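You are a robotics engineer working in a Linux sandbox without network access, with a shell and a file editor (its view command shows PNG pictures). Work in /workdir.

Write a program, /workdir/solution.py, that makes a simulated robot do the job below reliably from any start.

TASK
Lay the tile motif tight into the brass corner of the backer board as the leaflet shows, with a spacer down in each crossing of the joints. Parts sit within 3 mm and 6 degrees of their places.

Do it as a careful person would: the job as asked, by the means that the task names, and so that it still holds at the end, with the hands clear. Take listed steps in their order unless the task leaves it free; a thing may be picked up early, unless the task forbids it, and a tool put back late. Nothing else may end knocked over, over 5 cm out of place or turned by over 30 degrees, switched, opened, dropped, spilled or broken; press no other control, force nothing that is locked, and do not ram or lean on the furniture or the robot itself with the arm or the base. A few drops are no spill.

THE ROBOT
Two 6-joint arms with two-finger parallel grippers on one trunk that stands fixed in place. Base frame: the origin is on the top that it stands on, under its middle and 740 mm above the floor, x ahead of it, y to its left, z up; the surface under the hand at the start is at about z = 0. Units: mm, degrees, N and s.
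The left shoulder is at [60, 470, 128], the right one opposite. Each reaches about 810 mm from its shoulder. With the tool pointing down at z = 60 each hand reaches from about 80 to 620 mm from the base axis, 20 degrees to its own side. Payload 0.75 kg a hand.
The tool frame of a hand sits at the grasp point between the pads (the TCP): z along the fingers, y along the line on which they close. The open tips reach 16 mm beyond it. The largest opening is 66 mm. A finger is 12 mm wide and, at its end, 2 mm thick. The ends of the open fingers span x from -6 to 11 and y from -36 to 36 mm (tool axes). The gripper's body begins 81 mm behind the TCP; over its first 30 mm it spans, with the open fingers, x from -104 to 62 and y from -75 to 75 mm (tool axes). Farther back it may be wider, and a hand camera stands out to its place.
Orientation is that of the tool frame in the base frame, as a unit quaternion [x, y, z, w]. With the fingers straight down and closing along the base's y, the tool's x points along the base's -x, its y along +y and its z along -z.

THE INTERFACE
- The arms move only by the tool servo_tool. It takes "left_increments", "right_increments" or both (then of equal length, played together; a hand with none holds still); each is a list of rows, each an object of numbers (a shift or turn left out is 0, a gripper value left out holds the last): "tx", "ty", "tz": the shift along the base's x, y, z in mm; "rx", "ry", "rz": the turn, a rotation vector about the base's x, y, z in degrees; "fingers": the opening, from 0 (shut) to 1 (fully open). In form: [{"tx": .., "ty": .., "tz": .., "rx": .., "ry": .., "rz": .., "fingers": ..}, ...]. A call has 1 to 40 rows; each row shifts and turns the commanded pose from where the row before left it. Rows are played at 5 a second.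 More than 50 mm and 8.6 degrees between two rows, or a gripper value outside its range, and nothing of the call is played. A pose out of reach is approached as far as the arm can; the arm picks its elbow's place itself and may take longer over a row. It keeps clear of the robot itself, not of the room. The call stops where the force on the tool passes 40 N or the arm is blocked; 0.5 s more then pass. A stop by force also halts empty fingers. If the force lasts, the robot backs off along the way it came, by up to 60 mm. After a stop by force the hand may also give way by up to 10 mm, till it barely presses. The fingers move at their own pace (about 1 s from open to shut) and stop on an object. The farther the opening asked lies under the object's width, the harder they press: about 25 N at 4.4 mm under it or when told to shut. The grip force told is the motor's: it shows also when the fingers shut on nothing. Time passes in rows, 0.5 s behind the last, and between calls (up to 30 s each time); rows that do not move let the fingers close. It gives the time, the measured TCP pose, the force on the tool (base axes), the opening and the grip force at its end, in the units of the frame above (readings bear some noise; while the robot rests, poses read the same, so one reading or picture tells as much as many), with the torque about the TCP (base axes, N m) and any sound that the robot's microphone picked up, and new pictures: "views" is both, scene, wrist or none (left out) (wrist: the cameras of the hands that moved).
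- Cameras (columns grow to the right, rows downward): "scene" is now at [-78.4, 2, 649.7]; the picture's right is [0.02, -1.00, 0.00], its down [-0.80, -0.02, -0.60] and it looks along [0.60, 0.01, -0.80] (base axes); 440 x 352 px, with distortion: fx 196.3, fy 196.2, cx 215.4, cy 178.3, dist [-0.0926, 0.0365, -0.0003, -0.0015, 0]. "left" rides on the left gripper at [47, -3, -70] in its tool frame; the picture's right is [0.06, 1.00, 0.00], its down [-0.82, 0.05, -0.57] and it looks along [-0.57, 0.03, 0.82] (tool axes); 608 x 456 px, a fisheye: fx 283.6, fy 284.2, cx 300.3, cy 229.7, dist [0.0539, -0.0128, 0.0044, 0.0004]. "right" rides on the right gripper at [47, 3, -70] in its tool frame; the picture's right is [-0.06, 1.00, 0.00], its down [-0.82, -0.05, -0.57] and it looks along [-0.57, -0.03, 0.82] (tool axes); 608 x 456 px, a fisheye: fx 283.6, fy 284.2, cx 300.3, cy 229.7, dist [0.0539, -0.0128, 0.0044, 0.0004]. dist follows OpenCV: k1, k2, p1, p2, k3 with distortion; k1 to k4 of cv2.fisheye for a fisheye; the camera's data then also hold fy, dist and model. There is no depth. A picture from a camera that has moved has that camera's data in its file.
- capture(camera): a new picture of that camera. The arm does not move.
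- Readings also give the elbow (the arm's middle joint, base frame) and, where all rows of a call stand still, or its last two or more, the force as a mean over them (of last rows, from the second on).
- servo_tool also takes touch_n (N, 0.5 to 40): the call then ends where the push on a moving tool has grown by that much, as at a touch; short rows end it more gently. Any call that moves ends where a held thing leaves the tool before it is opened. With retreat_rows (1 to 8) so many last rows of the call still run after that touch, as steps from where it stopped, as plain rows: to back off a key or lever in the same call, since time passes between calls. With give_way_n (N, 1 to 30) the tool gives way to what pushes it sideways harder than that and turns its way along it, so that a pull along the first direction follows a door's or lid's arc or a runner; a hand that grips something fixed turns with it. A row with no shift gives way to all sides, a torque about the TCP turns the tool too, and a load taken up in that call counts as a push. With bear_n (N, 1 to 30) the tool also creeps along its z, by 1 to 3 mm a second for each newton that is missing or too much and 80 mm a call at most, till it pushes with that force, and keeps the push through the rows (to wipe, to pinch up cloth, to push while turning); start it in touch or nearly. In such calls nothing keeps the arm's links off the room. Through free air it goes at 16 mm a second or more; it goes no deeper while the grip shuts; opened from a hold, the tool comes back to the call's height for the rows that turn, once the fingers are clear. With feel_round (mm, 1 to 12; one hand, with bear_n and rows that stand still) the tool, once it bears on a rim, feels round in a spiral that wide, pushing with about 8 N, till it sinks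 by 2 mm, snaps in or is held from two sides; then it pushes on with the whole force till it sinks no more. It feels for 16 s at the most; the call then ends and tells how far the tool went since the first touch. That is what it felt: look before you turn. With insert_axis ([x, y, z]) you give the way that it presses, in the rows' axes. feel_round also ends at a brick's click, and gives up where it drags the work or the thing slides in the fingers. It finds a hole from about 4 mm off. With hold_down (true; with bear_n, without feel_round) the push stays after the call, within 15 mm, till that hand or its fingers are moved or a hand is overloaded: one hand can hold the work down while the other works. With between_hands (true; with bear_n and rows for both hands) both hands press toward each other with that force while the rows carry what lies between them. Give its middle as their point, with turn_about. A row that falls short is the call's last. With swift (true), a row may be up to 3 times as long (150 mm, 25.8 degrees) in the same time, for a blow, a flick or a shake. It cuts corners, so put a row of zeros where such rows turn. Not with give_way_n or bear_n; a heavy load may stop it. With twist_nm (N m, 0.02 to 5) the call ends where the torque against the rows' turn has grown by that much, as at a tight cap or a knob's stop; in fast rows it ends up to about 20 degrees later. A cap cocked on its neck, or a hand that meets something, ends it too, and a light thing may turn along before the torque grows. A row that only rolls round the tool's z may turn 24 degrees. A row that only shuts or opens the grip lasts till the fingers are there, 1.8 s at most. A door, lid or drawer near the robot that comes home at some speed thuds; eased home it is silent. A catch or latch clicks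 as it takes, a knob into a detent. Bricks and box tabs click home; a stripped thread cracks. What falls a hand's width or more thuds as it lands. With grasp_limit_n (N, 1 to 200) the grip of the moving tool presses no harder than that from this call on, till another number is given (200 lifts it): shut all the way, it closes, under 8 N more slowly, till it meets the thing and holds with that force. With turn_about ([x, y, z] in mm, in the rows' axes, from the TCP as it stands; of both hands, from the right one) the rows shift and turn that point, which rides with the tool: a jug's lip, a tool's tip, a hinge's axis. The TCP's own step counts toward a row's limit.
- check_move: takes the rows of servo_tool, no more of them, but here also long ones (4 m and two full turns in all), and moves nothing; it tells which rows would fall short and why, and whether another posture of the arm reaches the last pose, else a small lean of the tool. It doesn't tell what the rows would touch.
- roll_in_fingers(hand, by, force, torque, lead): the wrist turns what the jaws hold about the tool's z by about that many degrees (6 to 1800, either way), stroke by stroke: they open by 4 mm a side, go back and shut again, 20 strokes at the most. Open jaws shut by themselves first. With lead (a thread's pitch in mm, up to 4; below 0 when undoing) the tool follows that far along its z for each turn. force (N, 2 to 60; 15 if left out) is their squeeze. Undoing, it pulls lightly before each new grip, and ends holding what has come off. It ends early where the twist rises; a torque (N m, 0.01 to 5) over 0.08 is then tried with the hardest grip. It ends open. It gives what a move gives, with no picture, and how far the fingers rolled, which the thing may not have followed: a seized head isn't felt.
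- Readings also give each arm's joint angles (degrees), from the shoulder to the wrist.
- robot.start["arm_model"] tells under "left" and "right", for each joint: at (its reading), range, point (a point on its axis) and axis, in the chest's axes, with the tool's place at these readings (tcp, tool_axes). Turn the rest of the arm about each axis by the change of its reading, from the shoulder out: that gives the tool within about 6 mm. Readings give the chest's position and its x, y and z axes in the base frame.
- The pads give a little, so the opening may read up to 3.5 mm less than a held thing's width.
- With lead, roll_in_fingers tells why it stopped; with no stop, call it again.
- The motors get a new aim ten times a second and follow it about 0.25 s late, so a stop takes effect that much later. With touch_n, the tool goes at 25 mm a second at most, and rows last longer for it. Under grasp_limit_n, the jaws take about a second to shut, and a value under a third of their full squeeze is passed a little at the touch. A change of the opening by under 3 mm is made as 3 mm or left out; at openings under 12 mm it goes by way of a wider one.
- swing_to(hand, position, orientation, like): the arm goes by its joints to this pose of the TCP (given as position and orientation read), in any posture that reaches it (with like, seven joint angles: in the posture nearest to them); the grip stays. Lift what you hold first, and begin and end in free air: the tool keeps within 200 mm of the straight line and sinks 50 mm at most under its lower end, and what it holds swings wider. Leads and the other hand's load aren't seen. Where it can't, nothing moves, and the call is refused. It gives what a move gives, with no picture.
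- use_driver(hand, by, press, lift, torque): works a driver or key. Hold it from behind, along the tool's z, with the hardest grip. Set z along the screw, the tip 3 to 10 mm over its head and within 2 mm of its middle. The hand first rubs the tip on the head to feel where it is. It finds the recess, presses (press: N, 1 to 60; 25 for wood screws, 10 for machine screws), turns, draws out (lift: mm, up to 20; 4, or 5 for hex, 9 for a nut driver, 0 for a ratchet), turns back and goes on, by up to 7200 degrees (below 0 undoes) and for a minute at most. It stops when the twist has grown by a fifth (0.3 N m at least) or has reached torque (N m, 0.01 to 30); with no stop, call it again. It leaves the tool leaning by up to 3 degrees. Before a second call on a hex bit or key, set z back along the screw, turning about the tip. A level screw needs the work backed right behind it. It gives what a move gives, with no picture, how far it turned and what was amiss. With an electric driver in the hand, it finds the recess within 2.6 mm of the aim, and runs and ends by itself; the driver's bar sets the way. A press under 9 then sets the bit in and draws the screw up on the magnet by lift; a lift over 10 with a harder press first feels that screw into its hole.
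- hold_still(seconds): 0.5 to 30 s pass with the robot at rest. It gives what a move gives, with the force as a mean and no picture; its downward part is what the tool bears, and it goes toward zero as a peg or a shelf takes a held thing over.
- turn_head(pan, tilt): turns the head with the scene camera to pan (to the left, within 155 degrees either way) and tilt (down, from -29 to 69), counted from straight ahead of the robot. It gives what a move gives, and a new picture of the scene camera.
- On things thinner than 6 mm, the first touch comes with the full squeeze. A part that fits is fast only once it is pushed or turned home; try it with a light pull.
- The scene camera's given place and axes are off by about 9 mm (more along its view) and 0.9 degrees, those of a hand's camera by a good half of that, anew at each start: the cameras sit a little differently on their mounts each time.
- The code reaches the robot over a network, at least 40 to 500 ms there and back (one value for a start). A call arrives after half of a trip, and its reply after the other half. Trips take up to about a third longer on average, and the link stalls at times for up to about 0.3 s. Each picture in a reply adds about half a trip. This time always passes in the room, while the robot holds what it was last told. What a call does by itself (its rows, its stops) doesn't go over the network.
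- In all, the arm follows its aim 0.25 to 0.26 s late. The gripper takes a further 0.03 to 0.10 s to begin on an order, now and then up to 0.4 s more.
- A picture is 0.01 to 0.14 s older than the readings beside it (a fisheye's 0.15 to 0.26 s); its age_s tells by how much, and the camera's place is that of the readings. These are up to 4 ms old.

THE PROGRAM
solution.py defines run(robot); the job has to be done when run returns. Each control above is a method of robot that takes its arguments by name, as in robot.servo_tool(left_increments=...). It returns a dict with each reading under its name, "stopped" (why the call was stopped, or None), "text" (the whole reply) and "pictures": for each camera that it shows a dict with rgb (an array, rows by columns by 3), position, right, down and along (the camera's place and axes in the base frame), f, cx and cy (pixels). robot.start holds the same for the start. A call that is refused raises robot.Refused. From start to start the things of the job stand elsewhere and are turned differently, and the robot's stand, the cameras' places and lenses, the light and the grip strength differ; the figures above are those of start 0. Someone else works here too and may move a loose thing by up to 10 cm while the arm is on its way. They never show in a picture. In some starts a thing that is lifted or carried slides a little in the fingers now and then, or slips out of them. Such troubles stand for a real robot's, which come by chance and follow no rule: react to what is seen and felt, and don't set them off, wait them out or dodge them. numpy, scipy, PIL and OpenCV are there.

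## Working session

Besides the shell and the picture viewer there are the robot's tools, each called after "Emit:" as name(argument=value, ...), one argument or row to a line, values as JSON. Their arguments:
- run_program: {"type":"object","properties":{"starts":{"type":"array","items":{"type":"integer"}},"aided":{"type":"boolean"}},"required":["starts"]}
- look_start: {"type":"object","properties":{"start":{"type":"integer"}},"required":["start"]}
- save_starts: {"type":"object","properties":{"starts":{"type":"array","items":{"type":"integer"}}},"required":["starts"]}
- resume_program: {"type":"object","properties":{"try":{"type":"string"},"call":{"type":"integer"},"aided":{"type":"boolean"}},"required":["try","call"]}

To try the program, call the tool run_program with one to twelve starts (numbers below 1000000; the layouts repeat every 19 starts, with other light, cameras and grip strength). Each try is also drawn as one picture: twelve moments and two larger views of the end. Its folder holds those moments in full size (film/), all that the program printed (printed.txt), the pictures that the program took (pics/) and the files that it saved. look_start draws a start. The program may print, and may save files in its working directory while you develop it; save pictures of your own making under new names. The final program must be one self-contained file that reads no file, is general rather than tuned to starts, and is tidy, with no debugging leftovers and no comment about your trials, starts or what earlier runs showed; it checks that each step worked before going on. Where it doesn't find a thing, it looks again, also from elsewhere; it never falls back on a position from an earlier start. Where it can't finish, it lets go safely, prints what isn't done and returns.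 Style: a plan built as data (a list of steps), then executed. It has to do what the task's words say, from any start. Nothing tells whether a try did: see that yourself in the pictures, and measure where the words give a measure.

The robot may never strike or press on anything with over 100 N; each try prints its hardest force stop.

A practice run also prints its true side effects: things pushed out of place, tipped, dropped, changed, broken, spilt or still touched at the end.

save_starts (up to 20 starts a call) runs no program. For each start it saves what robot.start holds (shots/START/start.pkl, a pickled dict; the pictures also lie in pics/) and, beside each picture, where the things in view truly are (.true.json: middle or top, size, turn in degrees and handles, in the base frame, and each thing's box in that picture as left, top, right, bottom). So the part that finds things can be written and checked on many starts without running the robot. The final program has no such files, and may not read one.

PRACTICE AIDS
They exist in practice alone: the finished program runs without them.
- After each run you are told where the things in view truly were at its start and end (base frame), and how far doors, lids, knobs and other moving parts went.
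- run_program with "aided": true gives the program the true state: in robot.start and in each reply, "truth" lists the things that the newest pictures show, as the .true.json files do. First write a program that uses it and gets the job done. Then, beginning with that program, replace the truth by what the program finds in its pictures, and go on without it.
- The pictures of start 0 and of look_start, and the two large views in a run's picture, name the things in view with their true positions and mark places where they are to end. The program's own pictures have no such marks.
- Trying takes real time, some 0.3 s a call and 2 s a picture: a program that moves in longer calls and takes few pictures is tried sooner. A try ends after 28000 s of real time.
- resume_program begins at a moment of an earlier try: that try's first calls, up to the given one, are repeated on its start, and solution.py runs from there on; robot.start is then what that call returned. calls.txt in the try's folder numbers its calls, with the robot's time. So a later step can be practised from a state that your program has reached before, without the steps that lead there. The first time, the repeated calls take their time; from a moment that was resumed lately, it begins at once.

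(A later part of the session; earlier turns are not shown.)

```bash
cd /workdir; ls; wc -l src/*.py dev/*.py
```

```text
dev
pics
runs
shots
solution.py
src
start0
view
   130 src/a_geometry.py
   411 src/b_vision.py
   240 src/c_things.py
   292 src/d_arm.py
   346 src/e_scene.py
   579 src/f_work.py
    36 src/g_plan.py
    13 dev/an1.py
    33 dev/an10.py
    38 dev/an11.py
    10 dev/an12.py
    17 dev/an13.py
    11 dev/an14.py
    22 dev/an15.py
    11 dev/an16.py
    15 dev/an17.py
    17 dev/an2.py
    16 dev/an3.py
    15 dev/an4.py
     6 dev/an5.py
    18 dev/an6.py
     9 dev/an7.py
    66 dev/an8.py
    11 dev/an9.py
     4 dev/build.py
    10 dev/crop.py
    30 dev/dbg.py
     2 dev/ed.py
    54 dev/exp7.py
    55 dev/harness.py
    28 dev/kin.py
    58 dev/lg.py
    27 dev/lib0.py
    56 dev/lib1.py
    70 dev/mock.py
    11 dev/mon.py
    12 dev/mont.py
    10 dev/q1.py
     7 dev/q2.py
    19 dev/q3.py
    21 dev/q4.py
    13 dev/q5.py
    21 dev/t1.py
     9 dev/t2.py
    20 dev/t3.py
    19 dev/t4.py
     7 dev/t5.py
    53 dev/t6.py
    35 dev/v0.py
  3013 total
```

```bash
cd /workdir; cat src/a_geometry.py src/b_vision.py
```

```text
"""Lays a 3 x 3 tile motif into the brass corner of a backer board and sets its four spacers.

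Everything is found by fitting the known shapes of the parts to camera pictures. The same fits
calibrate the arms, whose readings are a few degrees off. Units: mm and degrees, base frame.
"""
import contextlib
import itertools

import cv2
import numpy as np
from scipy.linalg import block_diag
from scipy.ndimage import binary_fill_holes
from scipy.optimize import linear_sum_assignment
from scipy.spatial.transform import Rotation

# ---------------------------------------------------------------------------------- geometry

UP = np.array([0.0, 0.0, 1.0])
RAD = np.pi / 180


def unit(v):
    v = np.asarray(v, float)
    return v / (np.linalg.norm(v, axis=-1, keepdims=True) + 1e-12)


def wrap(angle, period=360.0):
    return (angle + period / 2) % period - period / 2


def rot_x(a):
    c, s = np.cos(a * RAD), np.sin(a * RAD)
    return np.array([[1.0, 0, 0], [0, c, -s], [0, s, c]])


def rot_y(a):
    c, s = np.cos(a * RAD), np.sin(a * RAD)
    return np.array([[c, 0, s], [0, 1.0, 0], [-s, 0, c]])


def rot_z(a):
    c, s = np.cos(a * RAD), np.sin(a * RAD)
    return np.array([[c, -s, 0], [s, c, 0], [0, 0, 1.0]])


def rot_of(vector):
    return cv2.Rodrigues(np.asarray(vector, float) * RAD)[0]


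def vector_of(rot):
    return Rotation.from_matrix(rot).as_rotvec() / RAD


def pose(position=(0, 0, 0), rot=None):
    out = np.eye(4)
    out[:3, 3] = position
    if rot is not None:
        out[:3, :3] = rot
    return out


def inv(frame):
    return pose(-frame[:3, :3].T @ frame[:3, 3], frame[:3, :3].T)


def apply(frame, points):
    return np.asarray(points, float) @ frame[:3, :3].T + frame[:3, 3]


def shifted(frame, by):
    return pose(frame[:3, 3] + by, frame[:3, :3])


def from_twist(twist):
    return pose(twist[:3], rot_of(twist[3:]))


def to_twist(frame):
    return np.r_[frame[:3, 3], vector_of(frame[:3, :3])]


def step_between(a, b):
    """The shift and the turn, both in base axes, that take pose a to pose b."""
    return np.r_[b[:3, 3] - a[:3, 3], vector_of(b[:3, :3] @ a[:3, :3].T)]


def stepped(frame, step):
    return pose(frame[:3, 3] + step[:3], rot_of(step[3:]) @ frame[:3, :3])


def yaw_of(frame):
    return np.arctan2(frame[1, 0] - frame[0, 1], frame[0, 0] + frame[1, 1]) / RAD


def tilt_of(frame):
    return np.arccos(np.clip(frame[2, 2], -1, 1)) / RAD


def flat(x, y, z, yaw):
    return pose((x, y, z), rot_z(yaw))


def pointing_down(yaw, lean=0.0):
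    """Tool axes: the hand camera faces along yaw, and the fingers lean that way by lean."""
    return rot_z(yaw) @ rot_y(180 - lean)


def grid(*axes):
    return np.stack(np.meshgrid(*axes, indexing="ij"), -1).reshape(-1, len(axes))


def variance(*sigmas):
    return np.diag(np.square(np.hstack(sigmas), dtype=float))


def box_distance(points, low, high):
    """Signed distance of points from an axis-aligned box."""
    d = np.maximum(np.asarray(low) - points, points - np.asarray(high))
    return np.linalg.norm(np.maximum(d, 0), axis=-1) + np.minimum(d.max(-1), 0)


def box_hides(eye, points, low, high):
    """Whether an axis-aligned box lies between the eye and each of the points."""
    ray = points - eye
    ray = np.where(np.abs(ray) < 1e-9, 1e-9, ray)
    a, b = (np.asarray(low) - eye) / ray, (np.asarray(high) - eye) / ray
    near, far = np.minimum(a, b).max(-1), np.maximum(a, b).min(-1)
    return (near < far) & (far > 0) & (near < 1 - 0.5 / np.linalg.norm(ray, axis=-1))


# ---------------------------------------------------------------------------------- pictures

TABLE_RGB = np.array([115.0, 130.0, 100.0])


def above(x, level, soft):
    return np.clip((x - level) / (2 * soft) + 0.5, 0, 1)


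def below(x, level, soft):
    return 1 - above(x, level, soft)


# How well a colour fits each class, from r = log(R/G), b = log(B/G) and the brightness l,
# in a picture that is balanced on the green of the table.
COLOURS = {
    "blue": lambda r, b, l: above(b - r, 0.26, 0.08) * above(b, 0.1, 0.06) * above(r, -0.6, 0.1),
    "teal": lambda r, b, l: below(r, -0.36, 0.1) * below(b, 0.1, 0.08) * above(b - r, 0.1, 0.1),
    "yellow": lambda r, b, l: below(b, -0.68, 0.12) * below(r, 0.5, 0.08) * above(r, 0.03, 0.05)
    * below(b + 1.3 * r, -0.3, 0.12),
    "orange": lambda r, b, l: above(r, 0.54, 0.1) * below(b, -0.35, 0.15),
    "table": lambda r, b, l: below(r, 0.5, 0.08) * above(r, -0.35, 0.08) * below(b, -0.15, 0.05),
    "wood": lambda r, b, l: above(r, 0.09, 0.03) * below(r, 0.48, 0.08) * below(b, -0.22, 0.05)
    * above(b + 1.3 * r, -0.35, 0.12),
    "grey": lambda r, b, l: neutral(r, b) * above(l, 0.55, 0.15) * below(l, 1.75, 0.2),
    "white": lambda r, b, l: neutral(r, b) * (0.6 * above(l, 0.8, 0.15) + 0.4 * above(l, 1.4, 0.2)),
    "dark": lambda r, b, l: below(np.hypot(r - 0.03, b + 0.04), 0.2, 0.08) * below(l, 0.85, 0.2),
}


def neutral(r, b):
    return below(np.abs(r - 0.04), 0.09, 0.04) * below(np.abs(b + 0.07), 0.16, 0.05)


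def colour_fit(name, rgb):
    c = np.log(rgb + 8)
    return COLOURS[name](c[..., 0] - c[..., 1], c[..., 2] - c[..., 1], rgb[..., 1] / TABLE_RGB[1])


class View:
    """A picture with its lens, its camera's pose and what the robot itself hides in it."""

    def __init__(self, picture, gain=None):
        self.focal = np.array([picture["f"], picture["fy"]])
        self.middle = np.array([picture["cx"], picture["cy"]])
        self.dist = np.asarray(picture["dist"], float)
        self.fisheye = picture["model"] == "fisheye"
        axes = np.array([picture["right"], picture["down"], picture["along"]], float).T
        self.pose = pose(picture["position"], Rotation.from_matrix(axes).as_matrix())
        raw = np.asarray(picture["rgb"], np.float32)[..., :3]
        self.gain = self.balance(raw, gain)
        self.rgb = (raw * self.gain).astype(np.float32)
        self.hidden = np.zeros(raw.shape[:2], np.float32)
        if self.fisheye:
            self.hidden[:] = 1
            cv2.circle(self.hidden, tuple(int(v) for v in self.middle), 312, 0, -1)
        self.maps = {}

    @staticmethod
    def balance(raw, earlier):
        c = raw[::3, ::3].reshape(-1, 3) + 1
        r, b = np.log(c[:, 0] / c[:, 1]), np.log(c[:, 2] / c[:, 1])
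        table = c[(r < -0.04) & (r > -0.3) & (b < -0.14) & (b > -0.5) & (c[:, 1] > 45)]
        if earlier is not None and len(table) < 3000:
            return earlier
        if len(table) < 30:
            return np.ones(3)
        hue = np.median(table / table[:, 1:2], axis=0)
        return TABLE_RGB / (hue * np.percentile(table[:, 1], 60))

    def colour(self, name, blur=1):
        """How well each pixel fits a colour class."""
        if (name, blur) not in self.maps:
            self.maps[name, blur] = (colour_fit(name, self.rgb).astype(np.float32) if blur == 1
                                     else cv2.blur(self.colour(name), (blur, blur)))
        return self.maps[name, blur]

    def pixels(self, p):
        """Pixels of points given in the camera's frame."""
        k = self.dist
        if self.fisheye:
            radius = np.hypot(p[..., 0], p[..., 1]) + 1e-9
            angle = np.arctan2(radius, p[..., 2])
            s = angle * angle
            bent = angle * (1 + s * (k[0] + s * (k[1] + s * (k[2] + s * k[3]))))
            return p[..., :2] * (bent / radius)[..., None] * self.focal + self.middle
        depth = np.maximum(p[..., 2], 1.0)
        x, y = np.clip(p[..., 0] / depth, -3, 3), np.clip(p[..., 1] / depth, -3, 3)
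        s = x * x + y * y
        g = 1 + s * (k[0] + s * (k[1] + s * k[4]))
        bent = np.stack([x * g + 2 * k[2] * x * y + k[3] * (s + 2 * x * x),
                         y * g + k[2] * (s + 2 * y * y) + 2 * k[3] * x * y], -1)
        return bent * self.focal + self.middle

    @property
    def eye(self):
        return self.pose[:3, 3]

    def scale_at(self, point):
        """Pixels to the millimetre at a point."""
        return self.focal[0] / np.linalg.norm(point - self.eye)

    def project(self, points):
        return self.pixels(apply(inv(self.pose), points))

    def rays(self, pixels):
        """Unit directions of pixels in the base frame."""
        d = (np.asarray(pixels, float).reshape(-1, 2) - self.middle) / self.focal
        if self.fisheye:
            k, bent = self.dist, np.linalg.norm(d, axis=1) + 1e-9
            angle = bent
            for _ in range(8):
                s = angle * angle
                angle = bent / (1 + s * (k[0] + s * (k[1] + s * (k[2] + s * k[3]))))
            local = np.c_[d * (np.sin(angle) / bent)[:, None], np.cos(angle)]
        else:
            local = np.c_[d, np.ones(len(d))]
            for _ in range(12):
                local[:, :2] += d - (self.pixels(local) - self.middle) / self.focal
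        return unit(local) @ self.pose[:3, :3].T

    def on_plane(self, pixels, height):
        rays = self.rays(pixels)
        reach = (height - self.pose[2, 3]) / np.minimum(rays[:, 2], -0.02)
        return self.pose[:3, 3] + rays * reach[:, None]

    @staticmethod
    def sample(image, pixels, outside=0.0):
        uv = np.asarray(pixels, np.float32)
        if not uv.size:
            return np.zeros(uv.shape[:-1] + image.shape[2:])
        rows = uv.reshape(-1, uv.shape[-2], 2)
        out = cv2.remap(image, rows[..., 0], rows[..., 1], cv2.INTER_LINEAR,
                        borderMode=cv2.BORDER_CONSTANT, borderValue=(outside,) * 3)
        return out.reshape(uv.shape[:-1] + image.shape[2:])

    def shows(self, pixels):
        return self.sample(self.hidden, pixels, 1.0) < 0.05

    def hide(self, points, margin=2):
        """Masks the convex hull of points."""
        hull = cv2.convexHull(np.clip(self.project(points), -999, 1999).astype(np.float32))
        hull = hull.round().astype(np.int32)
        cv2.fillConvexPoly(self.hidden, hull, 1)
        cv2.polylines(self.hidden, [hull], True, 1, 2 * margin + 1)


# ---------------------------------------------------------------------------------- edge fits

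class Body:
    """A rigid thing, which may ride on a parent.

    doubt is the covariance of its shift and turn in the parent's axes, before a fit and after.
    """

    boxes = ()
    fringe = 0.0

    def __init__(self, frame, parent=None):
        self.parent = parent
        self.pose = frame
        self.doubt = self.doubt_after = np.zeros((6, 6))
        self.seen = self.expected = self.match = 0
        self.sides = {}

    @property
    def pose(self):
        return self.local if self.parent is None else self.parent.pose @ self.local

    @pose.setter
    def pose(self, frame):
        self.local = frame if self.parent is None else inv(self.parent.pose) @ frame

    @property
    def position(self):
        return self.pose[:3, 3]

    @property
    def share(self):
        """The part of its expected edges that the last fit found."""
        return self.seen / max(self.expected, 1)

    def ride_on(self, parent):
        frame = self.pose
        self.parent = parent
        self.pose = frame

    def lines(self, eye):
        """The edges seen from the eye: (from, to, inward direction, colour within, name)."""
        return []

    def samples(self, view):
        """Own points along the edges, their pixels, outward normals, colours and edge names."""
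        frame = self.pose
        a, b, within, colours, names = map(np.array, zip(*self.lines(apply(inv(frame), view.eye))))
        ends = view.project(apply(frame, [a, (a + b) / 2, b]))
        length = np.linalg.norm(np.diff(ends, axis=0), axis=2).sum(0)
        counts = np.clip(length / 4, 3, 45).astype(int)
        margins = np.minimum(0.3, 3 / np.maximum(length, 1))
        along = np.concatenate([np.linspace(m, 1 - m, n) for m, n in zip(margins, counts)])
        line = np.repeat(np.arange(len(a)), counts)
        points = a[line] + along[:, None] * (b - a)[line]
        uv, ahead, inside = view.project(
            apply(frame, [points, points + 0.1 * unit(b - a)[line], points + 0.1 * within[line]]))
        normal = unit(ahead - uv)[:, ::-1] * (1, -1)
        normal *= -np.sign((normal * (inside - uv)).sum(1))[:, None]
        return points, uv, normal, colours[line], names[line]

    def play(self, view, points, found, normal):
        """By how many pixels the edges that were found may fairly miss their samples."""
        return np.zeros(len(points))

    def distance(self, points):
        local = apply(inv(self.pose), points)
        return np.min([box_distance(local, *box) for box in self.boxes], axis=0)

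    def hides(self, eye, points):
        to_local = inv(self.pose)
        eye, points = apply(to_local, eye), apply(to_local, points)
        return np.any([box_hides(eye, points, *box) for box in self.boxes], axis=0)


def rectangle(half_x, half_y):
    return [(-half_x, -half_y), (half_x, -half_y), (half_x, half_y), (-half_x, half_y)]


def outline(eye, corners, top, foot, colours, grazing=0.0):
    """Silhouette lines of an upright prism whose corners run anticlockwise.

    The foot of a face that is seen at a slope under grazing is left out.
    """
    lines = []
    colours = [colours] * len(corners) if isinstance(colours, str) else colours
    for i, (a, b) in enumerate(zip(corners, corners[1:] + corners[:1])):
        inward = unit([a[1] - b[1], b[0] - a[0], 0])
        outside = (a - eye[:2]) @ inward[:2]
        if not 0 < outside < grazing * (eye[2] - foot):
            z = foot if outside > 0 else top
            lines.append(((*a, z), (*b, z), inward, colours[i], str(i)))
    return lines


def edge_samples(view, body, others=()):
    """The samples of a body's edges that nothing hides."""
    samples = body.samples(view)
    points, uv, normal = samples[:3]
    keep = view.shows(uv + 2 * normal) & view.shows(uv - 2 * normal)
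    lifted = apply(body.pose, points) + UP * 0.7
    for other in others:
        if other is not body:
            keep &= ~other.hides(view.eye, lifted)
    return [values[keep] for values in samples]


def match_edges(view, uv, normal, colours, window):
    """Looks along each normal for the border of the colour within. Gives offsets and weights."""
    if not len(uv):
        return np.zeros(0), np.zeros(0)
    pad = 4
    offsets = np.arange(-window - pad, window + pad + 1)
    at = uv[:, None] + offsets[None, :, None] * normal[:, None]
    side = np.c_[normal[:, 1], -normal[:, 0]][:, None] * 1.2
    rgb = sum(view.sample(view.rgb, at + k * side) for k in (-1, 0, 1)) / 3
    count = 2 * window + 1

    def part(values, k):
        return values[:, pad + k:pad + k + count]

    inner, outer = (part(rgb, -2) + part(rgb, -3)) / 2, (part(rgb, 2) + part(rgb, 3)) / 2
    change = np.linalg.norm(np.log(inner + 15) - np.log(outer + 15), axis=-1)
    way = unit(inner - outer)
    slope = [((part(rgb, k - 1) - part(rgb, k + 1)) * way).sum(-1) for k in (-1, 0, 1)]
    score = above(change, 0.22, 0.14) * ((slope[1] >= slope[0]) & (slope[1] > slope[2]))
    score *= np.clip(slope[1] / (np.linalg.norm(inner - outer, axis=-1) + 1e-6), 0, 0.7) / 0.7
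    free = view.shows(at)
    score *= part(free, -2) & part(free, 2)
    for name in set(colours):
        rows = colours == name
        alike = colour_fit(name, outer[rows])
        brighter = inner[rows][..., 1] > outer[rows][..., 1]
        if name == "white":
            alike = np.where(brighter, 0.3 * alike, 1.0)
        elif name in ("wood", "grey"):
            alike = np.where(inner[rows][..., 1] > 1.25 * outer[rows][..., 1], 0.3 * alike, alike)
        elif name == "dark":
            alike = np.where(brighter, alike, 0.3 * alike)
        score[rows] *= colour_fit(name, inner[rows]) * (1 - 0.9 * alike)
    best = (score * np.exp(-0.5 * (offsets[pad:-pad] / (window + 0.5)) ** 2)).argmax(1)
    rows = np.arange(len(uv))
    before, peak, after = (s[rows, best] for s in slope)
    fine = np.clip(0.5 * (before - after) / np.minimum(before - 2 * peak + after, -1e-6), -1, 1)
    return best - window + fine, above(score[rows, best], 0.25, 0.15)


def fit(view, bodies, windows, blockers=(), prior=None, pivot=None, guess=()):
    """Moves the bodies, and with a prior also the camera, onto the picture's edges.

    prior is the covariance of the camera's step about the pivot and of the first bodies' steps,
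    and guess what these begin as. Gives all the steps and their covariance.
    """
    pivot = view.eye.copy() if pivot is None else pivot
    doubt = block_diag(np.zeros((6, 6)), *(body.doubt for body in bodies))
    if prior is not None:
        doubt[:len(prior), :len(prior)] = prior
    belief = np.linalg.inv(doubt + 1e-8 * np.eye(len(doubt)))
    first, first_camera = [b.local for b in bodies], view.pose
    state = np.r_[guess, np.zeros(len(doubt) - len(guess))].reshape(-1, 6)

    def take_steps():
        view.pose = pose(pivot) @ from_twist(state[0]) @ pose(-pivot) @ first_camera
        for moved, frame, step in zip(bodies, first, state[1:]):
            moved.local = stepped(frame, step)

    take_steps()
    for window in windows:
        matches = []
        for body in bodies:
            points, uv, normal, colours, names = edge_samples(view, body, [*bodies, *blockers])
            reach = max(window, int(body.fringe * view.scale_at(body.position)))
            offset, weight = match_edges(view, uv, normal, colours, reach)
            found = uv + offset[:, None] * normal
            play = body.play(view, points, found, normal)
            matches.append((points, found, normal, weight, play, names, names[:, None] == names))
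        for scale in np.maximum(window * np.array([1.0, 0.6, 0.35, 0.2]), 0.6):
            stiffness, pull = belief.copy(), -belief @ state.ravel()
            for body, (points, found, normal, weight, play, names, alike) in zip(bodies, matches):
                world = apply(body.pose, points)
                local = apply(inv(view.pose), world)
                uv = view.pixels(local)
                miss = ((found - uv) * normal).sum(1)
                slope = ((view.pixels(local + 0.01 * np.eye(3)[:, None]) - uv) * normal).sum(2).T
                slope = slope @ view.pose[:3, :3].T / 0.01
                rows = np.zeros((len(points),) + state.shape)
                rows[:, 0] = -np.c_[slope, np.cross(world - pivot - state[0, :3], slope) * RAD]
                mover = body
                while mover in bodies:
                    axes = np.eye(3) if mover.parent is None else mover.parent.pose[:3, :3]
                    turn = np.cross(world - mover.position, slope) * RAD
                    rows[:, 1 + bodies.index(mover)] = np.c_[slope @ axes, turn @ axes]
                    mover = mover.parent
                rows = rows.reshape(len(points), state.size)
                w = weight / (1 + (miss / (scale + play)) ** 2) ** 2
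                w /= 0.3 + (0.03 + 0.3 * play ** 2) * (alike @ w) + 0.1 * scale ** 2
                stiffness += rows.T @ (rows * w[:, None])
                pull += rows.T @ (miss * w)
                good = (weight > 0.3) & (np.abs(miss) < 1.2 + play)
                body.seen, body.expected = int(good.sum()), len(points)
                body.sides = {name: int(good[names == name].sum()) for name in set(names)}
            state += np.linalg.solve(stiffness, pull).reshape(state.shape)
            take_steps()
    covariance = np.linalg.inv(stiffness)
    for i, body in enumerate(bodies, 1):
        body.doubt_after = covariance[6 * i:6 * i + 6, 6 * i:6 * i + 6]
    return state.ravel(), covariance


def contrast(view, at, normal, colours, reach):
    """How much better each sample's colour fits within its edge than outside, and if it shows."""
    inner, outer = at - normal * reach, at + normal * reach
    gain = np.zeros(at.shape[:-1])
    for name in set(colours):
        rows, image = colours == name, view.colour(name, int(reach) | 1)
        gain[:, rows] = view.sample(image, inner[:, rows]) - view.sample(image, outer[:, rows])
    shown = view.shows(inner) & view.shows(outer)
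    return gain * shown, shown


def gathered(view, bodies, blockers, count):
    """About so many samples of the bodies' edges: base-frame points, normals and colours."""
    samples = [edge_samples(view, body, [*bodies, *blockers]) for body in bodies]
    points = np.vstack([apply(body.pose, own[0]) for body, own in zip(bodies, samples)])
    some = slice(None, None, max(len(points) // count, 1))
    return [points[some]] + [np.concatenate([own[k] for own in samples])[some] for k in (2, 3)]


def search(view, bodies, frames, span, step, blockers=()):
    """Tries the first body, with its riders, at these poses, each shifted level by up to span.

    Gives the best pose near each of them, the best first.
    """
    first, found = bodies[0].local, []
    steps = np.arange(-round(span / step), round(span / step) + 1) * step
    shifts = grid(steps, steps, [0.0])
    for frame in frames:
        bodies[0].pose = frame
        points, normal, colours = gathered(view, bodies, blockers, 40 * len(bodies))
        score = np.zeros(1)
        if len(points) >= 8:
            reach = max(step * view.scale_at(frame[:3, 3]), 1.5)
            gain, shown = contrast(view, view.project(points + shifts[:, None]), normal, colours, reach)
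            score = gain.sum(1) / (shown.sum(1) + 10)
        found.append((score.max(), shifted(frame, shifts[score.argmax()])))
    bodies[0].local = first
    return [frame for _, frame in sorted(found, key=lambda pair: -pair[0])]


def align(view, bodies, prior, pivot):
    """Draws steps of the camera about the pivot, and gives those that suit the picture best."""
    points, normal, colours = gathered(view, bodies, (), 150)
    chance, belief = np.random.default_rng(0), np.linalg.inv(prior)
    best = np.zeros((1, 6))
    for spread, reach in ((1.2, 12), (0.5, 7), (0.25, 4), (0.12, 3)):
        steps = chance.multivariate_normal(np.zeros(6), prior * spread ** 2, 1500)
        steps += best[np.arange(len(steps)) % len(best)]
        rots = Rotation.from_rotvec(steps[:, 3:] * RAD).as_matrix()
        at = view.project((points - pivot - steps[:, None, :3]) @ rots + pivot)
        score = contrast(view, at, normal, colours, reach)[0].sum(1) - ((steps @ belief) * steps).sum(1) / 2
        best = steps[np.argsort(-score)[:10]]
    return best[0]
```

```bash
cd /workdir; cat src/c_things.py src/d_arm.py
```

```text
# ---------------------------------------------------------------------------------- the things

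TIP = np.array([3.6, 0.0, 16.3])
TILE, TILE_HEIGHT, PITCH = 50.0, 10.0, 53.0
BACKER_TOP, RAIL_TOP, RAIL = 26.0, 36.0, 78.5
DISC, KNOB, KNOB_TOP, BLADE, BLADE_DEPTH = 13.0, 6.0, 17.0, 8.0, 7.0


def finger_section(height):
    """The x span of a finger, and its y span outward from the jaw, at a height above its tip."""
    return ((TIP[0] - 5 - 0.358 * height, TIP[0] + 5 + 0.205 * height),
            (0.098 * height - 0.07, 1.43 + 0.42 * height))


def finger_corner(opening, side, height, i, j):
    xs, ys = finger_section(height)
    return (xs[i], side * (opening / 2 + ys[j]), TIP[2] - height)


def finger_points(opening, sides=(-1, 1)):
    """Points on the fingers, in the tool frame."""
    points = []
    for height in (0, 3, 6, 9, 12, 16, 20, 25, 30, 36, 44, 52, 62, 74, 86):
        (x0, x1), ys = finger_section(height)
        points += [(x, side * (opening / 2 + y), TIP[2] - height)
                   for x in np.linspace(x0, x1, 4) for y in ys for side in sides]
    return np.array(points)


# The slide rail, the motor's housing, the camera and the wrist, in the tool frame.
HAND_POINTS = np.vstack([grid(np.linspace(-35, 30, 3), np.linspace(-75, 75, 7), (-81, -111)),
                         grid((-104, -75, -45), (-35, 0, 35), (-95, -135)),
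                         grid((45, 66), (-24, 0, 24), (-67, -100)),
                         grid((-45, 45), (-45, 45), (-150, -200))])


class Fingers(Body):
    """Both fingers of a hand, in the tool frame."""

    def __init__(self, frame, opening):
        super().__init__(frame)
        self.opening = opening

    def lines(self, eye):
        lines = []
        for side in (-1, 1):
            for a, b, within, name in (((0, 0, 0), (55, 0, 0), (1, 0, 0), "far"),
                                       ((0, 0, 0), (0, 1, 0), (0, 0, -1), "end"),
                                       ((0, 1, 1), (32, 1, 1), (0, -side, 0), "near")):
                lines.append((finger_corner(self.opening, side, *a),
                              finger_corner(self.opening, side, *b), within, "dark", f"{name}{side}"))
        return lines

    def mask(self, view):
        heights = (0, 10, 20, 30, 40, 50, 60, 72, 85)
        for side in (-1, 1):
            for span in zip(heights, heights[1:]):
                points = [finger_corner(self.opening, side, height, i, j)
                          for height in span for i in (0, 1) for j in (0, 1)]
                if span[0] >= 40:
                    points += [(x, y + side * 40, z) for x, y, z in points]
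                view.hide(apply(self.pose, points))


class Board(Body):
    """A board, with its frame on the table under its middle."""

    def __init__(self, frame, half_x, half_y, height, colour):
        super().__init__(frame)
        self.corners, self.height, self.colour = rectangle(half_x, half_y), height, colour
        self.boxes = [((-half_x, -half_y, 0), (half_x, half_y, height))]
        self.vertices = grid(*zip(*self.boxes[0]))

    def lines(self, eye):
        return outline(eye, self.corners, self.height, self.height, self.colour)

    def within(self, points):
        """How far points lie inside its outline, seen from above."""
        return -box_distance(apply(inv(self.pose), points)[..., :2], *self.corners[::2])


class Rails(Body):
    """The brass corner, at -x, +y of the backer board on which it rides."""

    OUTER = RAIL + 12
    boxes = [((-OUTER, RAIL, BACKER_TOP), (100, OUTER, RAIL_TOP)),
             ((-OUTER, -100, BACKER_TOP), (-RAIL, OUTER, RAIL_TOP))]

    def lines(self, eye):
        inner, outer = RAIL + 0.15, self.OUTER - 0.15
        corners = [(-outer, -99.7), (-inner, -99.7), (-inner, inner), (99.7, inner), (99.7, outer),
                   (-outer, outer)]
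        return outline(eye, corners, RAIL_TOP + 0.1, BACKER_TOP, "yellow", grazing=0.4)

    def mask(self, view, margin):
        for low, high in self.boxes:
            along = np.subtract(high, low) * (np.subtract(high, low) > 50) / 8
            for i in range(8):
                view.hide(apply(self.pose, grid(*zip(low + i * along, high - (7 - i) * along))), margin)


class Tile(Body):
    """A tile, with its frame at the middle of its face. A corner tile is white at -x, +y."""

    fringe = 1.5
    boxes = [((-25, -25, -TILE_HEIGHT), (25, 25, 0))]
    vertices = grid((-25, 25), (-25, 25), (-TILE_HEIGHT, 0))
    hull = grid(np.linspace(-25, 25, 5), np.linspace(-25, 25, 5), (-TILE_HEIGHT, 0))

    def __init__(self, frame, kind):
        super().__init__(frame)
        self.kind, self.slot = kind, None

    def lines(self, eye):
        colours = ["blue", "blue", "white", "white"] if self.kind == "corner" else self.kind
        lines = outline(eye, rectangle(25, 25), 0, -self.fringe / 2, colours)
        if self.kind == "corner":
            lines.append(((-22, -22, 0), (22, 22, 0), unit([1, -1, 0]), "blue", "split"))
        return lines

    def play(self, view, points, found, normal):
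        """The glaze runs a little way down the sides, and it may glint along the face's rim."""
        scale = view.scale_at(self.position)
        side, face = view.project(apply(self.pose, [points, points * (1, 1, 0)]))
        across = np.array([-3, 2, 3 + 1.3 * scale])[:, None, None] * normal
        inner, rim, beyond = view.sample(view.rgb, found + across).min(-1)
        glints = rim > 1.3 * np.maximum(inner, beyond) + 10
        return np.abs(((side - face) * normal).sum(1)) + 1.2 * scale * glints

    def mask(self, view, margin=2):
        view.hide(apply(self.pose, self.hull), margin)

    def left_at(self, frame):
        """Its like, as it comes to rest when it is let go of at a pose."""
        return Tile(frame, self.kind)

    def rate(self, view, blockers=()):
        """How well it explains a view to which it has just been fitted, from 0 to 1."""
        return self.share


def ring(radius, z, count=24):
    angles = np.arange(count) * 2 * np.pi / count
    return np.c_[radius * np.cos(angles), radius * np.sin(angles), np.full(count, z)]


class Spacer(Body):
    """A spacer, with its frame under the middle of its disc and its knob along z."""

    kind, slot = "spacer", None
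    blade = np.vstack([grid((-BLADE, BLADE), (-1.2, 1.2), (0, 1.6 - BLADE_DEPTH)),
                       grid((-BLADE, BLADE), (-0.2, 0.2), [-BLADE_DEPTH])])
    parts = {"disc": np.vstack([ring(DISC, 0, 32), ring(DISC, 2, 32)]),
             "knob": np.vstack([ring(KNOB, 2), ring(KNOB, KNOB_TOP - 1), ring(KNOB - 1, KNOB_TOP)]),
             "blade x": blade, "blade y": blade[:, [1, 0, 2]]}
    vertices = hull = np.vstack(list(parts.values()))

    def samples(self, view):
        frame, found = self.pose, []
        pixels = {name: view.project(apply(frame, part)).astype(np.float32)
                  for name, part in self.parts.items()}
        order = {name: cv2.convexHull(uv, returnPoints=False).ravel() for name, uv in pixels.items()}
        rims = {name: pixels[name][order[name]] for name in pixels}
        normals = {name: unit(np.roll(rim, -1, 0) - rim)[:, ::-1] * (1, -1)
                   for name, rim in rims.items()}
        for name, rim in rims.items():
            sides = np.linalg.norm(np.roll(rim, -1, 0) - rim, axis=1) + 1e-6
            ends = np.cumsum(sides)
            count = int(np.clip(ends[-1] / (1.5 if "blade" in name else 2.5), 8, 90))
            at = (np.arange(count) + 0.5) * ends[-1] / count
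            side = np.searchsorted(ends, at)
            along = (1 - (ends[side] - at) / sides[side])[:, None]
            corners = self.parts[name][order[name]]
            points = corners[side] + along * (np.roll(corners, -1, 0) - corners)[side]
            uv = view.project(apply(frame, points))
            keep = np.ones(count, bool)
            for other in set(rims) - {name}:
                for probe in (uv, uv + 2.5 * normals[name][side]):
                    keep &= ((probe[:, None] - rims[other]) * normals[other]).sum(2).max(1) > 0.5
            quarter = (np.arctan2(*normals[name][side].T) // (np.pi / 2)).astype(int)
            found.append((points[keep], uv[keep], normals[name][side][keep],
                          np.full(count, "orange")[keep],
                          np.array([f"{name} {k}" for k in quarter])[keep]))
        return [np.concatenate(values) for values in zip(*found)]

    def distance(self, points, knob=True):
        local = apply(inv(self.pose), points)
        flat_points = np.stack([np.hypot(local[..., 0], local[..., 1]), local[..., 2]], -1)
        drums = [(DISC, 0, 2), (BLADE, -BLADE_DEPTH, 0)] + [(KNOB, 2, KNOB_TOP)] * knob
        return np.min([box_distance(flat_points, (-r, a), (r, b)) for r, a, b in drums], axis=0)

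    def hides(self, eye, points):
        middle = apply(self.pose, (0, 0, 4))
        rays = unit(points - eye)
        reach = rays @ (middle - eye)
        near = np.linalg.norm(eye + rays * reach[:, None] - middle, axis=1) < DISC + 3
        return near & (reach < np.linalg.norm(points - eye, axis=1) + DISC)

    def mask(self, view, margin=2):
        for part in self.parts.values():
            view.hide(apply(self.pose, part), margin)

    def left_at(self, frame):
        """Its like, as it comes to rest when it is let go of at a pose."""
        tilt = 0 if tilt_of(frame) < 15 else 54.5 if tilt_of(frame) < 68 else 116
        rot = rot_z(np.arctan2(frame[1, 2], frame[0, 2]) / RAD) @ rot_y(tilt)
        return Spacer(resting(self.vertices, rot, *frame[:2, 3], apply(frame, self.vertices)[:, 2].min()))

    def rate(self, view, blockers=()):
        """How well its silhouette covers the orange round it, from 0 to 1."""
        middle = view.project(apply(self.pose, (0, 0, 4)))
        half = int(24 * view.scale_at(self.position))
        corner = middle.round() - half
        pixels = corner + grid(np.arange(2 * half), np.arange(2 * half))[:, ::-1]
        drawn = np.zeros((2 * half, 2 * half), np.uint8)
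        for part in self.parts.values():
            points = apply(self.pose, part)
            for other in blockers:
                if other is not self and other.distance(self.position) < 40:
                    points = points[~other.hides(view.eye, points + UP)]
            if len(points) > 2:
                uv = cv2.convexHull((view.project(points) - corner).astype(np.float32))
                cv2.fillConvexPoly(drawn, (uv * 16).astype(np.int32), 255, shift=4)
        rows = pixels.reshape(2 * half, 2 * half, 2)
        shown, orange = view.shows(rows), view.sample(view.colour("orange"), rows)
        both = np.minimum(drawn / 255, orange)[shown].sum()
        return both / (np.maximum(drawn / 255, orange)[shown].sum() + 1)


# A spacer stands on its cross or its knob, or lies on its rim and one blade, two blades or its knob.
SPACER_RESTS = ([rot_z(a) @ rot_y(tilt) for tilt in (0, 180) for a in range(0, 90, 18)]
                + [rot_z(a) @ rot_y(tilt) @ rot_z(spin) for a in range(0, 360, 15)
                   for tilt, spin in ((44.4, 45), (54.5, 0), (116, 0), (116, 30), (116, 60))])


def resting(vertices, rot, x, y, height):
    """The pose in which a thing that is turned by rot touches a level top."""
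    return pose((x, y, height - (vertices @ rot[2]).min()), rot)


# ---------------------------------------------------------------------------------- the arms

JOINTS = [0, 1, 3, 4, 5, 6]
UPPER_ARM_BEND = 11.31
STRAIGHTEST_ELBOW = 36.0


class Trouble(Exception):
    """A step did not work out."""


class Linkage:
    """The geometry of one arm, in closed form."""

    def __init__(self, start, side):
        model = start["arm_model"][side]
        points = np.array(model["point"], float)
        self.sign = 1 if side == "right" else -1
        self.shoulder = points[1] + start["chest position"]
        self.lengths = np.linalg.norm(np.diff([*points[[1, 3, 5]], model["tcp"]], axis=0), axis=1)
        self.limits = np.array(model["range"], float)[JOINTS] + (7, -7)
        self.limits[2, 0] = STRAIGHTEST_ELBOW

    def chain(self, q):
        """The tool's pose, and each joint's axis and a point on it."""
        s, (upper, fore, hand) = self.sign, self.lengths
        waist = rot_z(s * q[0])
        elbow = self.shoulder + waist @ rot_y(q[1] + UPPER_ARM_BEND)[:, 2] * upper
        forearm = waist @ rot_y(q[1] + q[2])
        wrist = elbow + forearm[:, 2] * fore
        rolled = forearm @ rot_z(s * q[3])
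        tool = rolled @ rot_y(q[4]) @ rot_z(s * q[5])
        axes = [s * UP, waist[:, 1], waist[:, 1], s * forearm[:, 2], rolled[:, 1], s * tool[:, 2]]
        return (pose(wrist + tool[:, 2] * hand, tool), np.array(axes),
                np.array([self.shoulder, self.shoulder, elbow, wrist, wrist, wrist]))

    def tool(self, q):
        return self.chain(q)[0]

    def jacobian(self, q):
        tool, axes, points = self.chain(q)
        return np.c_[np.cross(axes, tool[:3, 3] - points) * RAD, axes].T

    def loads(self, q):
        """The weight that each joint bears, about 1 at the most."""
        tool, axes, points = self.chain(q)
        shoulder, _, elbow, wrist = points[:4]
        middles = np.array([shoulder + elbow, elbow + wrist, 1.3 * wrist + 0.7 * tool[:3, 3]]) / 2
        borne = np.array([[0, 0, 0], [1, 0.9, 1], [0, 0.9, 1], [0, 0, 1], [0, 0, 1], [0, 0, 0]])
        lever = borne @ middles - borne.sum(1)[:, None] * points
        return (np.cross(lever, -UP) * axes).sum(1) / (1, 1000, 500, 70, 70, 1)

    def solve(self, frame):
        """The elbow-up joint angles for a pose, with the arm straight if it is too far."""
        s, (upper, fore, hand) = self.sign, self.lengths
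        w = frame[:3, 3] - frame[:3, 2] * hand - self.shoulder
        span = np.clip(np.linalg.norm(w), 50, upper + fore - 0.01)
        bearing = np.arctan2(w[1], w[0]) / RAD
        lift = np.arccos((upper ** 2 + span ** 2 - fore ** 2) / (2 * upper * span))
        q1 = (np.arctan2(np.hypot(w[0], w[1]), w[2]) - lift) / RAD - UPPER_ARM_BEND
        inner = np.arccos((upper ** 2 + fore ** 2 - span ** 2) / (2 * upper * fore)) / RAD
        q2 = 180 - inner + UPPER_ARM_BEND
        m = (rot_z(bearing) @ rot_y(q1 + q2)).T @ frame[:3, :3]
        return np.array([s * bearing, q1, q2, s * np.arctan2(m[1, 2], m[0, 2]) / RAD,
                         np.arccos(np.clip(m[2, 2], -1, 1)) / RAD,
                         s * np.arctan2(m[2, 1], -m[2, 0]) / RAD])

    def allows(self, q):
        return bool(np.all((q > self.limits[:, 0]) & (q < self.limits[:, 1])) and q[4] > 12)


class Servo:
    """Learns how far the joints come to rest from their aim, by friction and by their load."""

    def __init__(self, linkage):
        self.linkage = linkage
        # Shift and turn from the motors' aim to the command; friction; its growth; sag.
        self.terms = np.r_[0, 0, -8.3, 0.9 * linkage.sign, 0.75, 0,
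                           0.12, 0.45, 0.27, 0.12, 0.2, 0.17, 0.9, 0.2, -1.5, -0.5, -0.3, -0.1]
        self.doubt = np.diag(np.r_[1, 1, 1.5, [0.15] * 3, 0.05, 0.15, 0.08, 0.05, 0.06, 0.06,
                                   0.2, 0.1, 0.2, 0.2, 0.3, 0.2] ** 2)

    def rows(self, q, ways):
        load = self.linkage.loads(q)
        return np.c_[np.diag(ways), np.diag(ways * np.abs(load))[:, 1:3], np.diag(load)[:, 1:5]]

    def lag(self, q, ways):
        return self.rows(q, ways) @ self.terms[6:]

    def command(self, aim):
        return shifted(self.linkage.tool(aim), self.terms[:3]) @ pose(rot=rot_of(self.terms[3:6]))

    def aim(self, command):
        return self.linkage.solve(shifted(command, -self.terms[:3]) @ pose(rot=rot_of(-self.terms[3:6])))

    def learn(self, command, q, ways):
        """Takes in where the joints that have just slid, in these ways, came to rest."""
        slid, aim = ways != 0, self.aim(command)
        back = np.linalg.inv(self.linkage.jacobian(aim))
        rows = np.c_[back[:, :3], back[:, 3:] @ command[:3, :3], self.rows(q, ways)][slid]
        miss = (aim - q - self.lag(q, ways))[slid]
        spread = rows @ self.doubt @ rows.T + np.diag(0.2 ** 2 + miss ** 2 / 4)
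        gain = self.doubt @ rows.T @ np.linalg.inv(spread)
        self.terms = self.terms + gain @ miss
        self.doubt = self.doubt - gain @ rows @ self.doubt


class Arm:
    """One arm. Its poses are true ones: the readings, corrected by what its camera has shown."""

    LEVERS = np.array([9.0, 8.0, 6.0, 3.5, 3.5, 0.6])
    FULL_OPENING = 66.0

    def __init__(self, robot, side):
        self.robot, self.side = robot, side
        self.linkage = Linkage(robot.start, side)
        self.servo = Servo(self.linkage)
        self.offsets = np.zeros(12)
        self.rest_error = (np.eye(4), np.zeros(6))
        self.extra_lag = np.zeros((3, 6))
        self.ways = np.zeros(6, int)
        self.held = self.gain = None
        self.held_width = self.push_error = 0.0
        self.parked = False
        self.take(robot.start)
        self.command = self.reading
        self.camera = inv(self.reading) @ View(self.picture).pose

    def take(self, reply):
        """Takes in a reply's readings."""
        def value(name):
            return np.array(reply[f"{self.side}_{name}"], float)

        self.reading = pose(value("position"), Rotation.from_quat(value("orientation")).as_matrix())
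        q, noise = value("joint angles")[JOINTS], np.repeat((0.1, 0.12), 3)
        rows = self.linkage.jacobian(q) / noise[:, None]
        miss = step_between(self.linkage.tool(q), self.reading) / noise
        self.q = q + np.linalg.solve(rows.T @ rows + np.eye(6) / 0.035 ** 2, rows.T @ miss)
        self.opening, self.grip_force = float(value("opening")), float(value("grip_force"))
        self.lift_force = value("wrist_force")[2]
        self.picture = (reply.get("pictures") or {}).get(self.side)
        self.pose = stepped(self.model(), self.error_near(self.model()))

    def bend(self, q):
        """How far the joints truly lie from their readings."""
        sag = np.zeros(6)
        sag[[1, 2, 4]] = self.offsets[9:]
        return self.offsets[:6] + sag * self.linkage.loads(q)

    def model(self, q=None):
        q = self.q if q is None else q
        return shifted(self.linkage.tool(q + self.bend(q)), self.offsets[6:9])

    def model_rows(self):
        """How the tool's pose changes with each offset."""
        rows = self.linkage.jacobian(self.q + self.bend(self.q))
        return np.c_[rows, np.eye(6)[:, :3], (rows * self.linkage.loads(self.q))[:, [1, 2, 4]]]

    def error_near(self, frame):
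        """What the last picture left unexplained, as far as it still holds at a pose."""
        where, error = self.rest_error
        return error * np.exp(-np.sum((step_between(where, frame) / np.repeat((90, 40), 3)) ** 2))

    def saw_itself_at(self, frame):
        self.rest_error = (frame, step_between(self.model(), frame))
        self.pose = frame

    def joints_for(self, frame):
        frame = shifted(stepped(frame, -self.error_near(frame)), -self.offsets[6:9])
        q = self.linkage.solve(frame)
        return q - self.bend(q - self.offsets[:6])

    def strain(self, frame):
        """What a pose costs the arm: little in the middle of its range, infinite outside."""
        q = self.joints_for(frame)
        if not self.linkage.allows(q):
            return np.inf
        room = np.minimum(q - self.linkage.limits[:, 0], self.linkage.limits[:, 1] - q)
        return np.sum(np.clip(1 - room / (10, 10, 25, 20, 15, 15), 0, 1) ** 2) + (q[3] / 120) ** 2

    def play(self, aims, opening=None, rest=2, look=False):
        """Sends the motors through these aims."""
        commands = [self.command] + [self.servo.command(aim) for aim in aims]
        steps = [step_between(a, b) for a, b in zip(commands, commands[1:])] + [np.zeros(6)] * rest
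        rows = [dict(zip(("tx", "ty", "tz", "rx", "ry", "rz"), map(float, step))) for step in steps]
        if opening is not None:
            rows[0]["fingers"] = float(np.clip(opening / self.FULL_OPENING, 0, 1))
        call = {f"{self.side}_increments": rows}
        if np.any(np.linalg.norm(np.reshape(steps, (-1, 2, 3)), axis=2) > (49, 8.4)):
            call["swift"] = True
        if look:
            call["views"] = "wrist"
        try:
            reply = self.robot.servo_tool(**call)
        except self.robot.Refused as refusal:
            raise Trouble(f"a move of the {self.side} arm was refused") from refusal
        self.take(reply)
        self.command, self.parked = commands[-1], False
        if reply["stopped"] or "out of reach" in reply["text"]:
            self.command = self.reading
            self.servo.doubt[:6, :6] += np.diag(np.repeat((6.0, 1.0), 3) ** 2)
            raise Trouble(f"the {self.side} arm stopped short: {reply['stopped'] or 'out of reach'}")

    def drive(self, path, **options):
        """Takes the joints along a path, with the aims leading by what friction and load need."""
        start, aim, aims, at = self.q, self.servo.aim(self.command), [], self.q
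        self.extra_lag *= np.exp(-np.sum((path[-1] - start) ** 2) / 30 ** 2)
        driven = np.zeros(6, bool)
        for q in path:
            moves = np.abs(q - at) * self.LEVERS > 0.15
            self.ways = np.where(moves, np.sign(q - at), self.ways).astype(int)
            driven |= moves
            at = np.where(moves, q, at)
            lead = q + self.servo.lag(q, self.ways) + self.extra_lag[self.ways, range(6)]
            if not driven[1]:
                aim[1] = (q + self.servo.lag(q, 0.4 * self.ways))[1]
            aims.append(np.where(driven, lead, aim))
        while len(aims) > 36:
            self.play(aims[:36], rest=0)
            aims = aims[36:]
        self.play(aims, **options)
        if self.lift_force < 7:
            slid = (self.q - start) * self.ways > 1.0
            self.servo.learn(self.command, self.q, self.ways * slid)
            lag = self.servo.aim(self.command) - self.q - self.servo.lag(self.q, self.ways)
            change = 0.35 * driven * (lag - self.extra_lag[self.ways, range(6)])
            self.extra_lag[self.ways, range(6)] += change
            self.extra_lag[-self.ways, range(6)] += 0.4 * change

    def path(self, frames, step):
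        """The joint angles that take the tool in straight lines through these poses."""
        path, last = [], self.q
        for frame in frames:
            goal = self.joints_for(frame)
            a, b = self.linkage.tool(last)[:3, 3], self.linkage.tool(goal)[:3, 3]
            count = int(max(np.linalg.norm(b - a) / step, np.abs(goal - last).max() * 2.5 / step)) + 1
            for share in np.arange(1, count + 1) / count:
                q = last + share * (goal - last)
                for _ in range(2):
                    rows, miss = self.linkage.jacobian(q)[:3, :3], a + share * (b - a) - self.linkage.tool(q)[:3, 3]
                    q[:3] += np.linalg.solve(rows.T @ rows + 0.2 * np.eye(3), rows.T @ miss)
                path.append(q)
            path[-1] = last = goal
        return path

    def move(self, *frames, step=12.0, **options):
        self.drive(self.path(frames, step), **options)

    def nudge(self, frame, point=TIP, slack=1.5, step=5.0, **options):
        """A short move that brings one point of the tool exactly to its place at a pose.

        It spares the shoulder, whose friction is high, where that turns the tool by under slack.
        """
        lever = self.pose[:3, :3] @ point
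        rows = self.linkage.jacobian(self.q + self.bend(self.q))
        rows[:3] += np.cross(rows[3:].T * RAD, lever).T
        miss = np.r_[apply(frame, point) - apply(self.pose, point), step_between(self.pose, frame)[3:]]
        weights = np.array([10, 10, 10, 1, 1, 3.0])
        change = np.linalg.solve(rows, miss)
        others = [0, 2, 3, 4, 5]
        spared = np.zeros(6)
        spared[others] = np.linalg.lstsq(rows[:, others] * weights[:, None], miss * weights, None)[0]
        if np.linalg.norm((rows @ spared - miss)[3:]) < slack:
            change = spared
        count = int(max(np.linalg.norm(miss[:3]) / step, np.abs(change).max() / 5)) + 1
        self.drive([self.q + change * k / count for k in range(1, count + 1)], **options)

    def miss(self, frame, point=TIP):
        return apply(frame, point) - apply(self.pose, point)

    def settle(self, frame, level, upright, point=TIP, tries=7):
        """Nudges till a point of the tool is within these tolerances. Tells whether it is."""
        for left in range(tries, -1, -1):
            miss = self.miss(frame, point)
            if np.hypot(miss[0], miss[1]) < level and abs(miss[2]) < upright:
                return True
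            if left:
                self.nudge(frame, point)
        return False

    def set_fingers(self, opening, look=False):
        self.play([], opening=opening, rest=2, look=look)

    def grips(self, width):
        return self.grip_force > 5 and -5 < self.opening - width < 2.5

    def points(self, opening=None):
        """Points on the fingers and on what they hold, in the tool frame."""
        points = finger_points(self.opening if opening is None else opening)
        return np.vstack([points, apply(self.held.local, self.held.hull)]) if self.held else points
```

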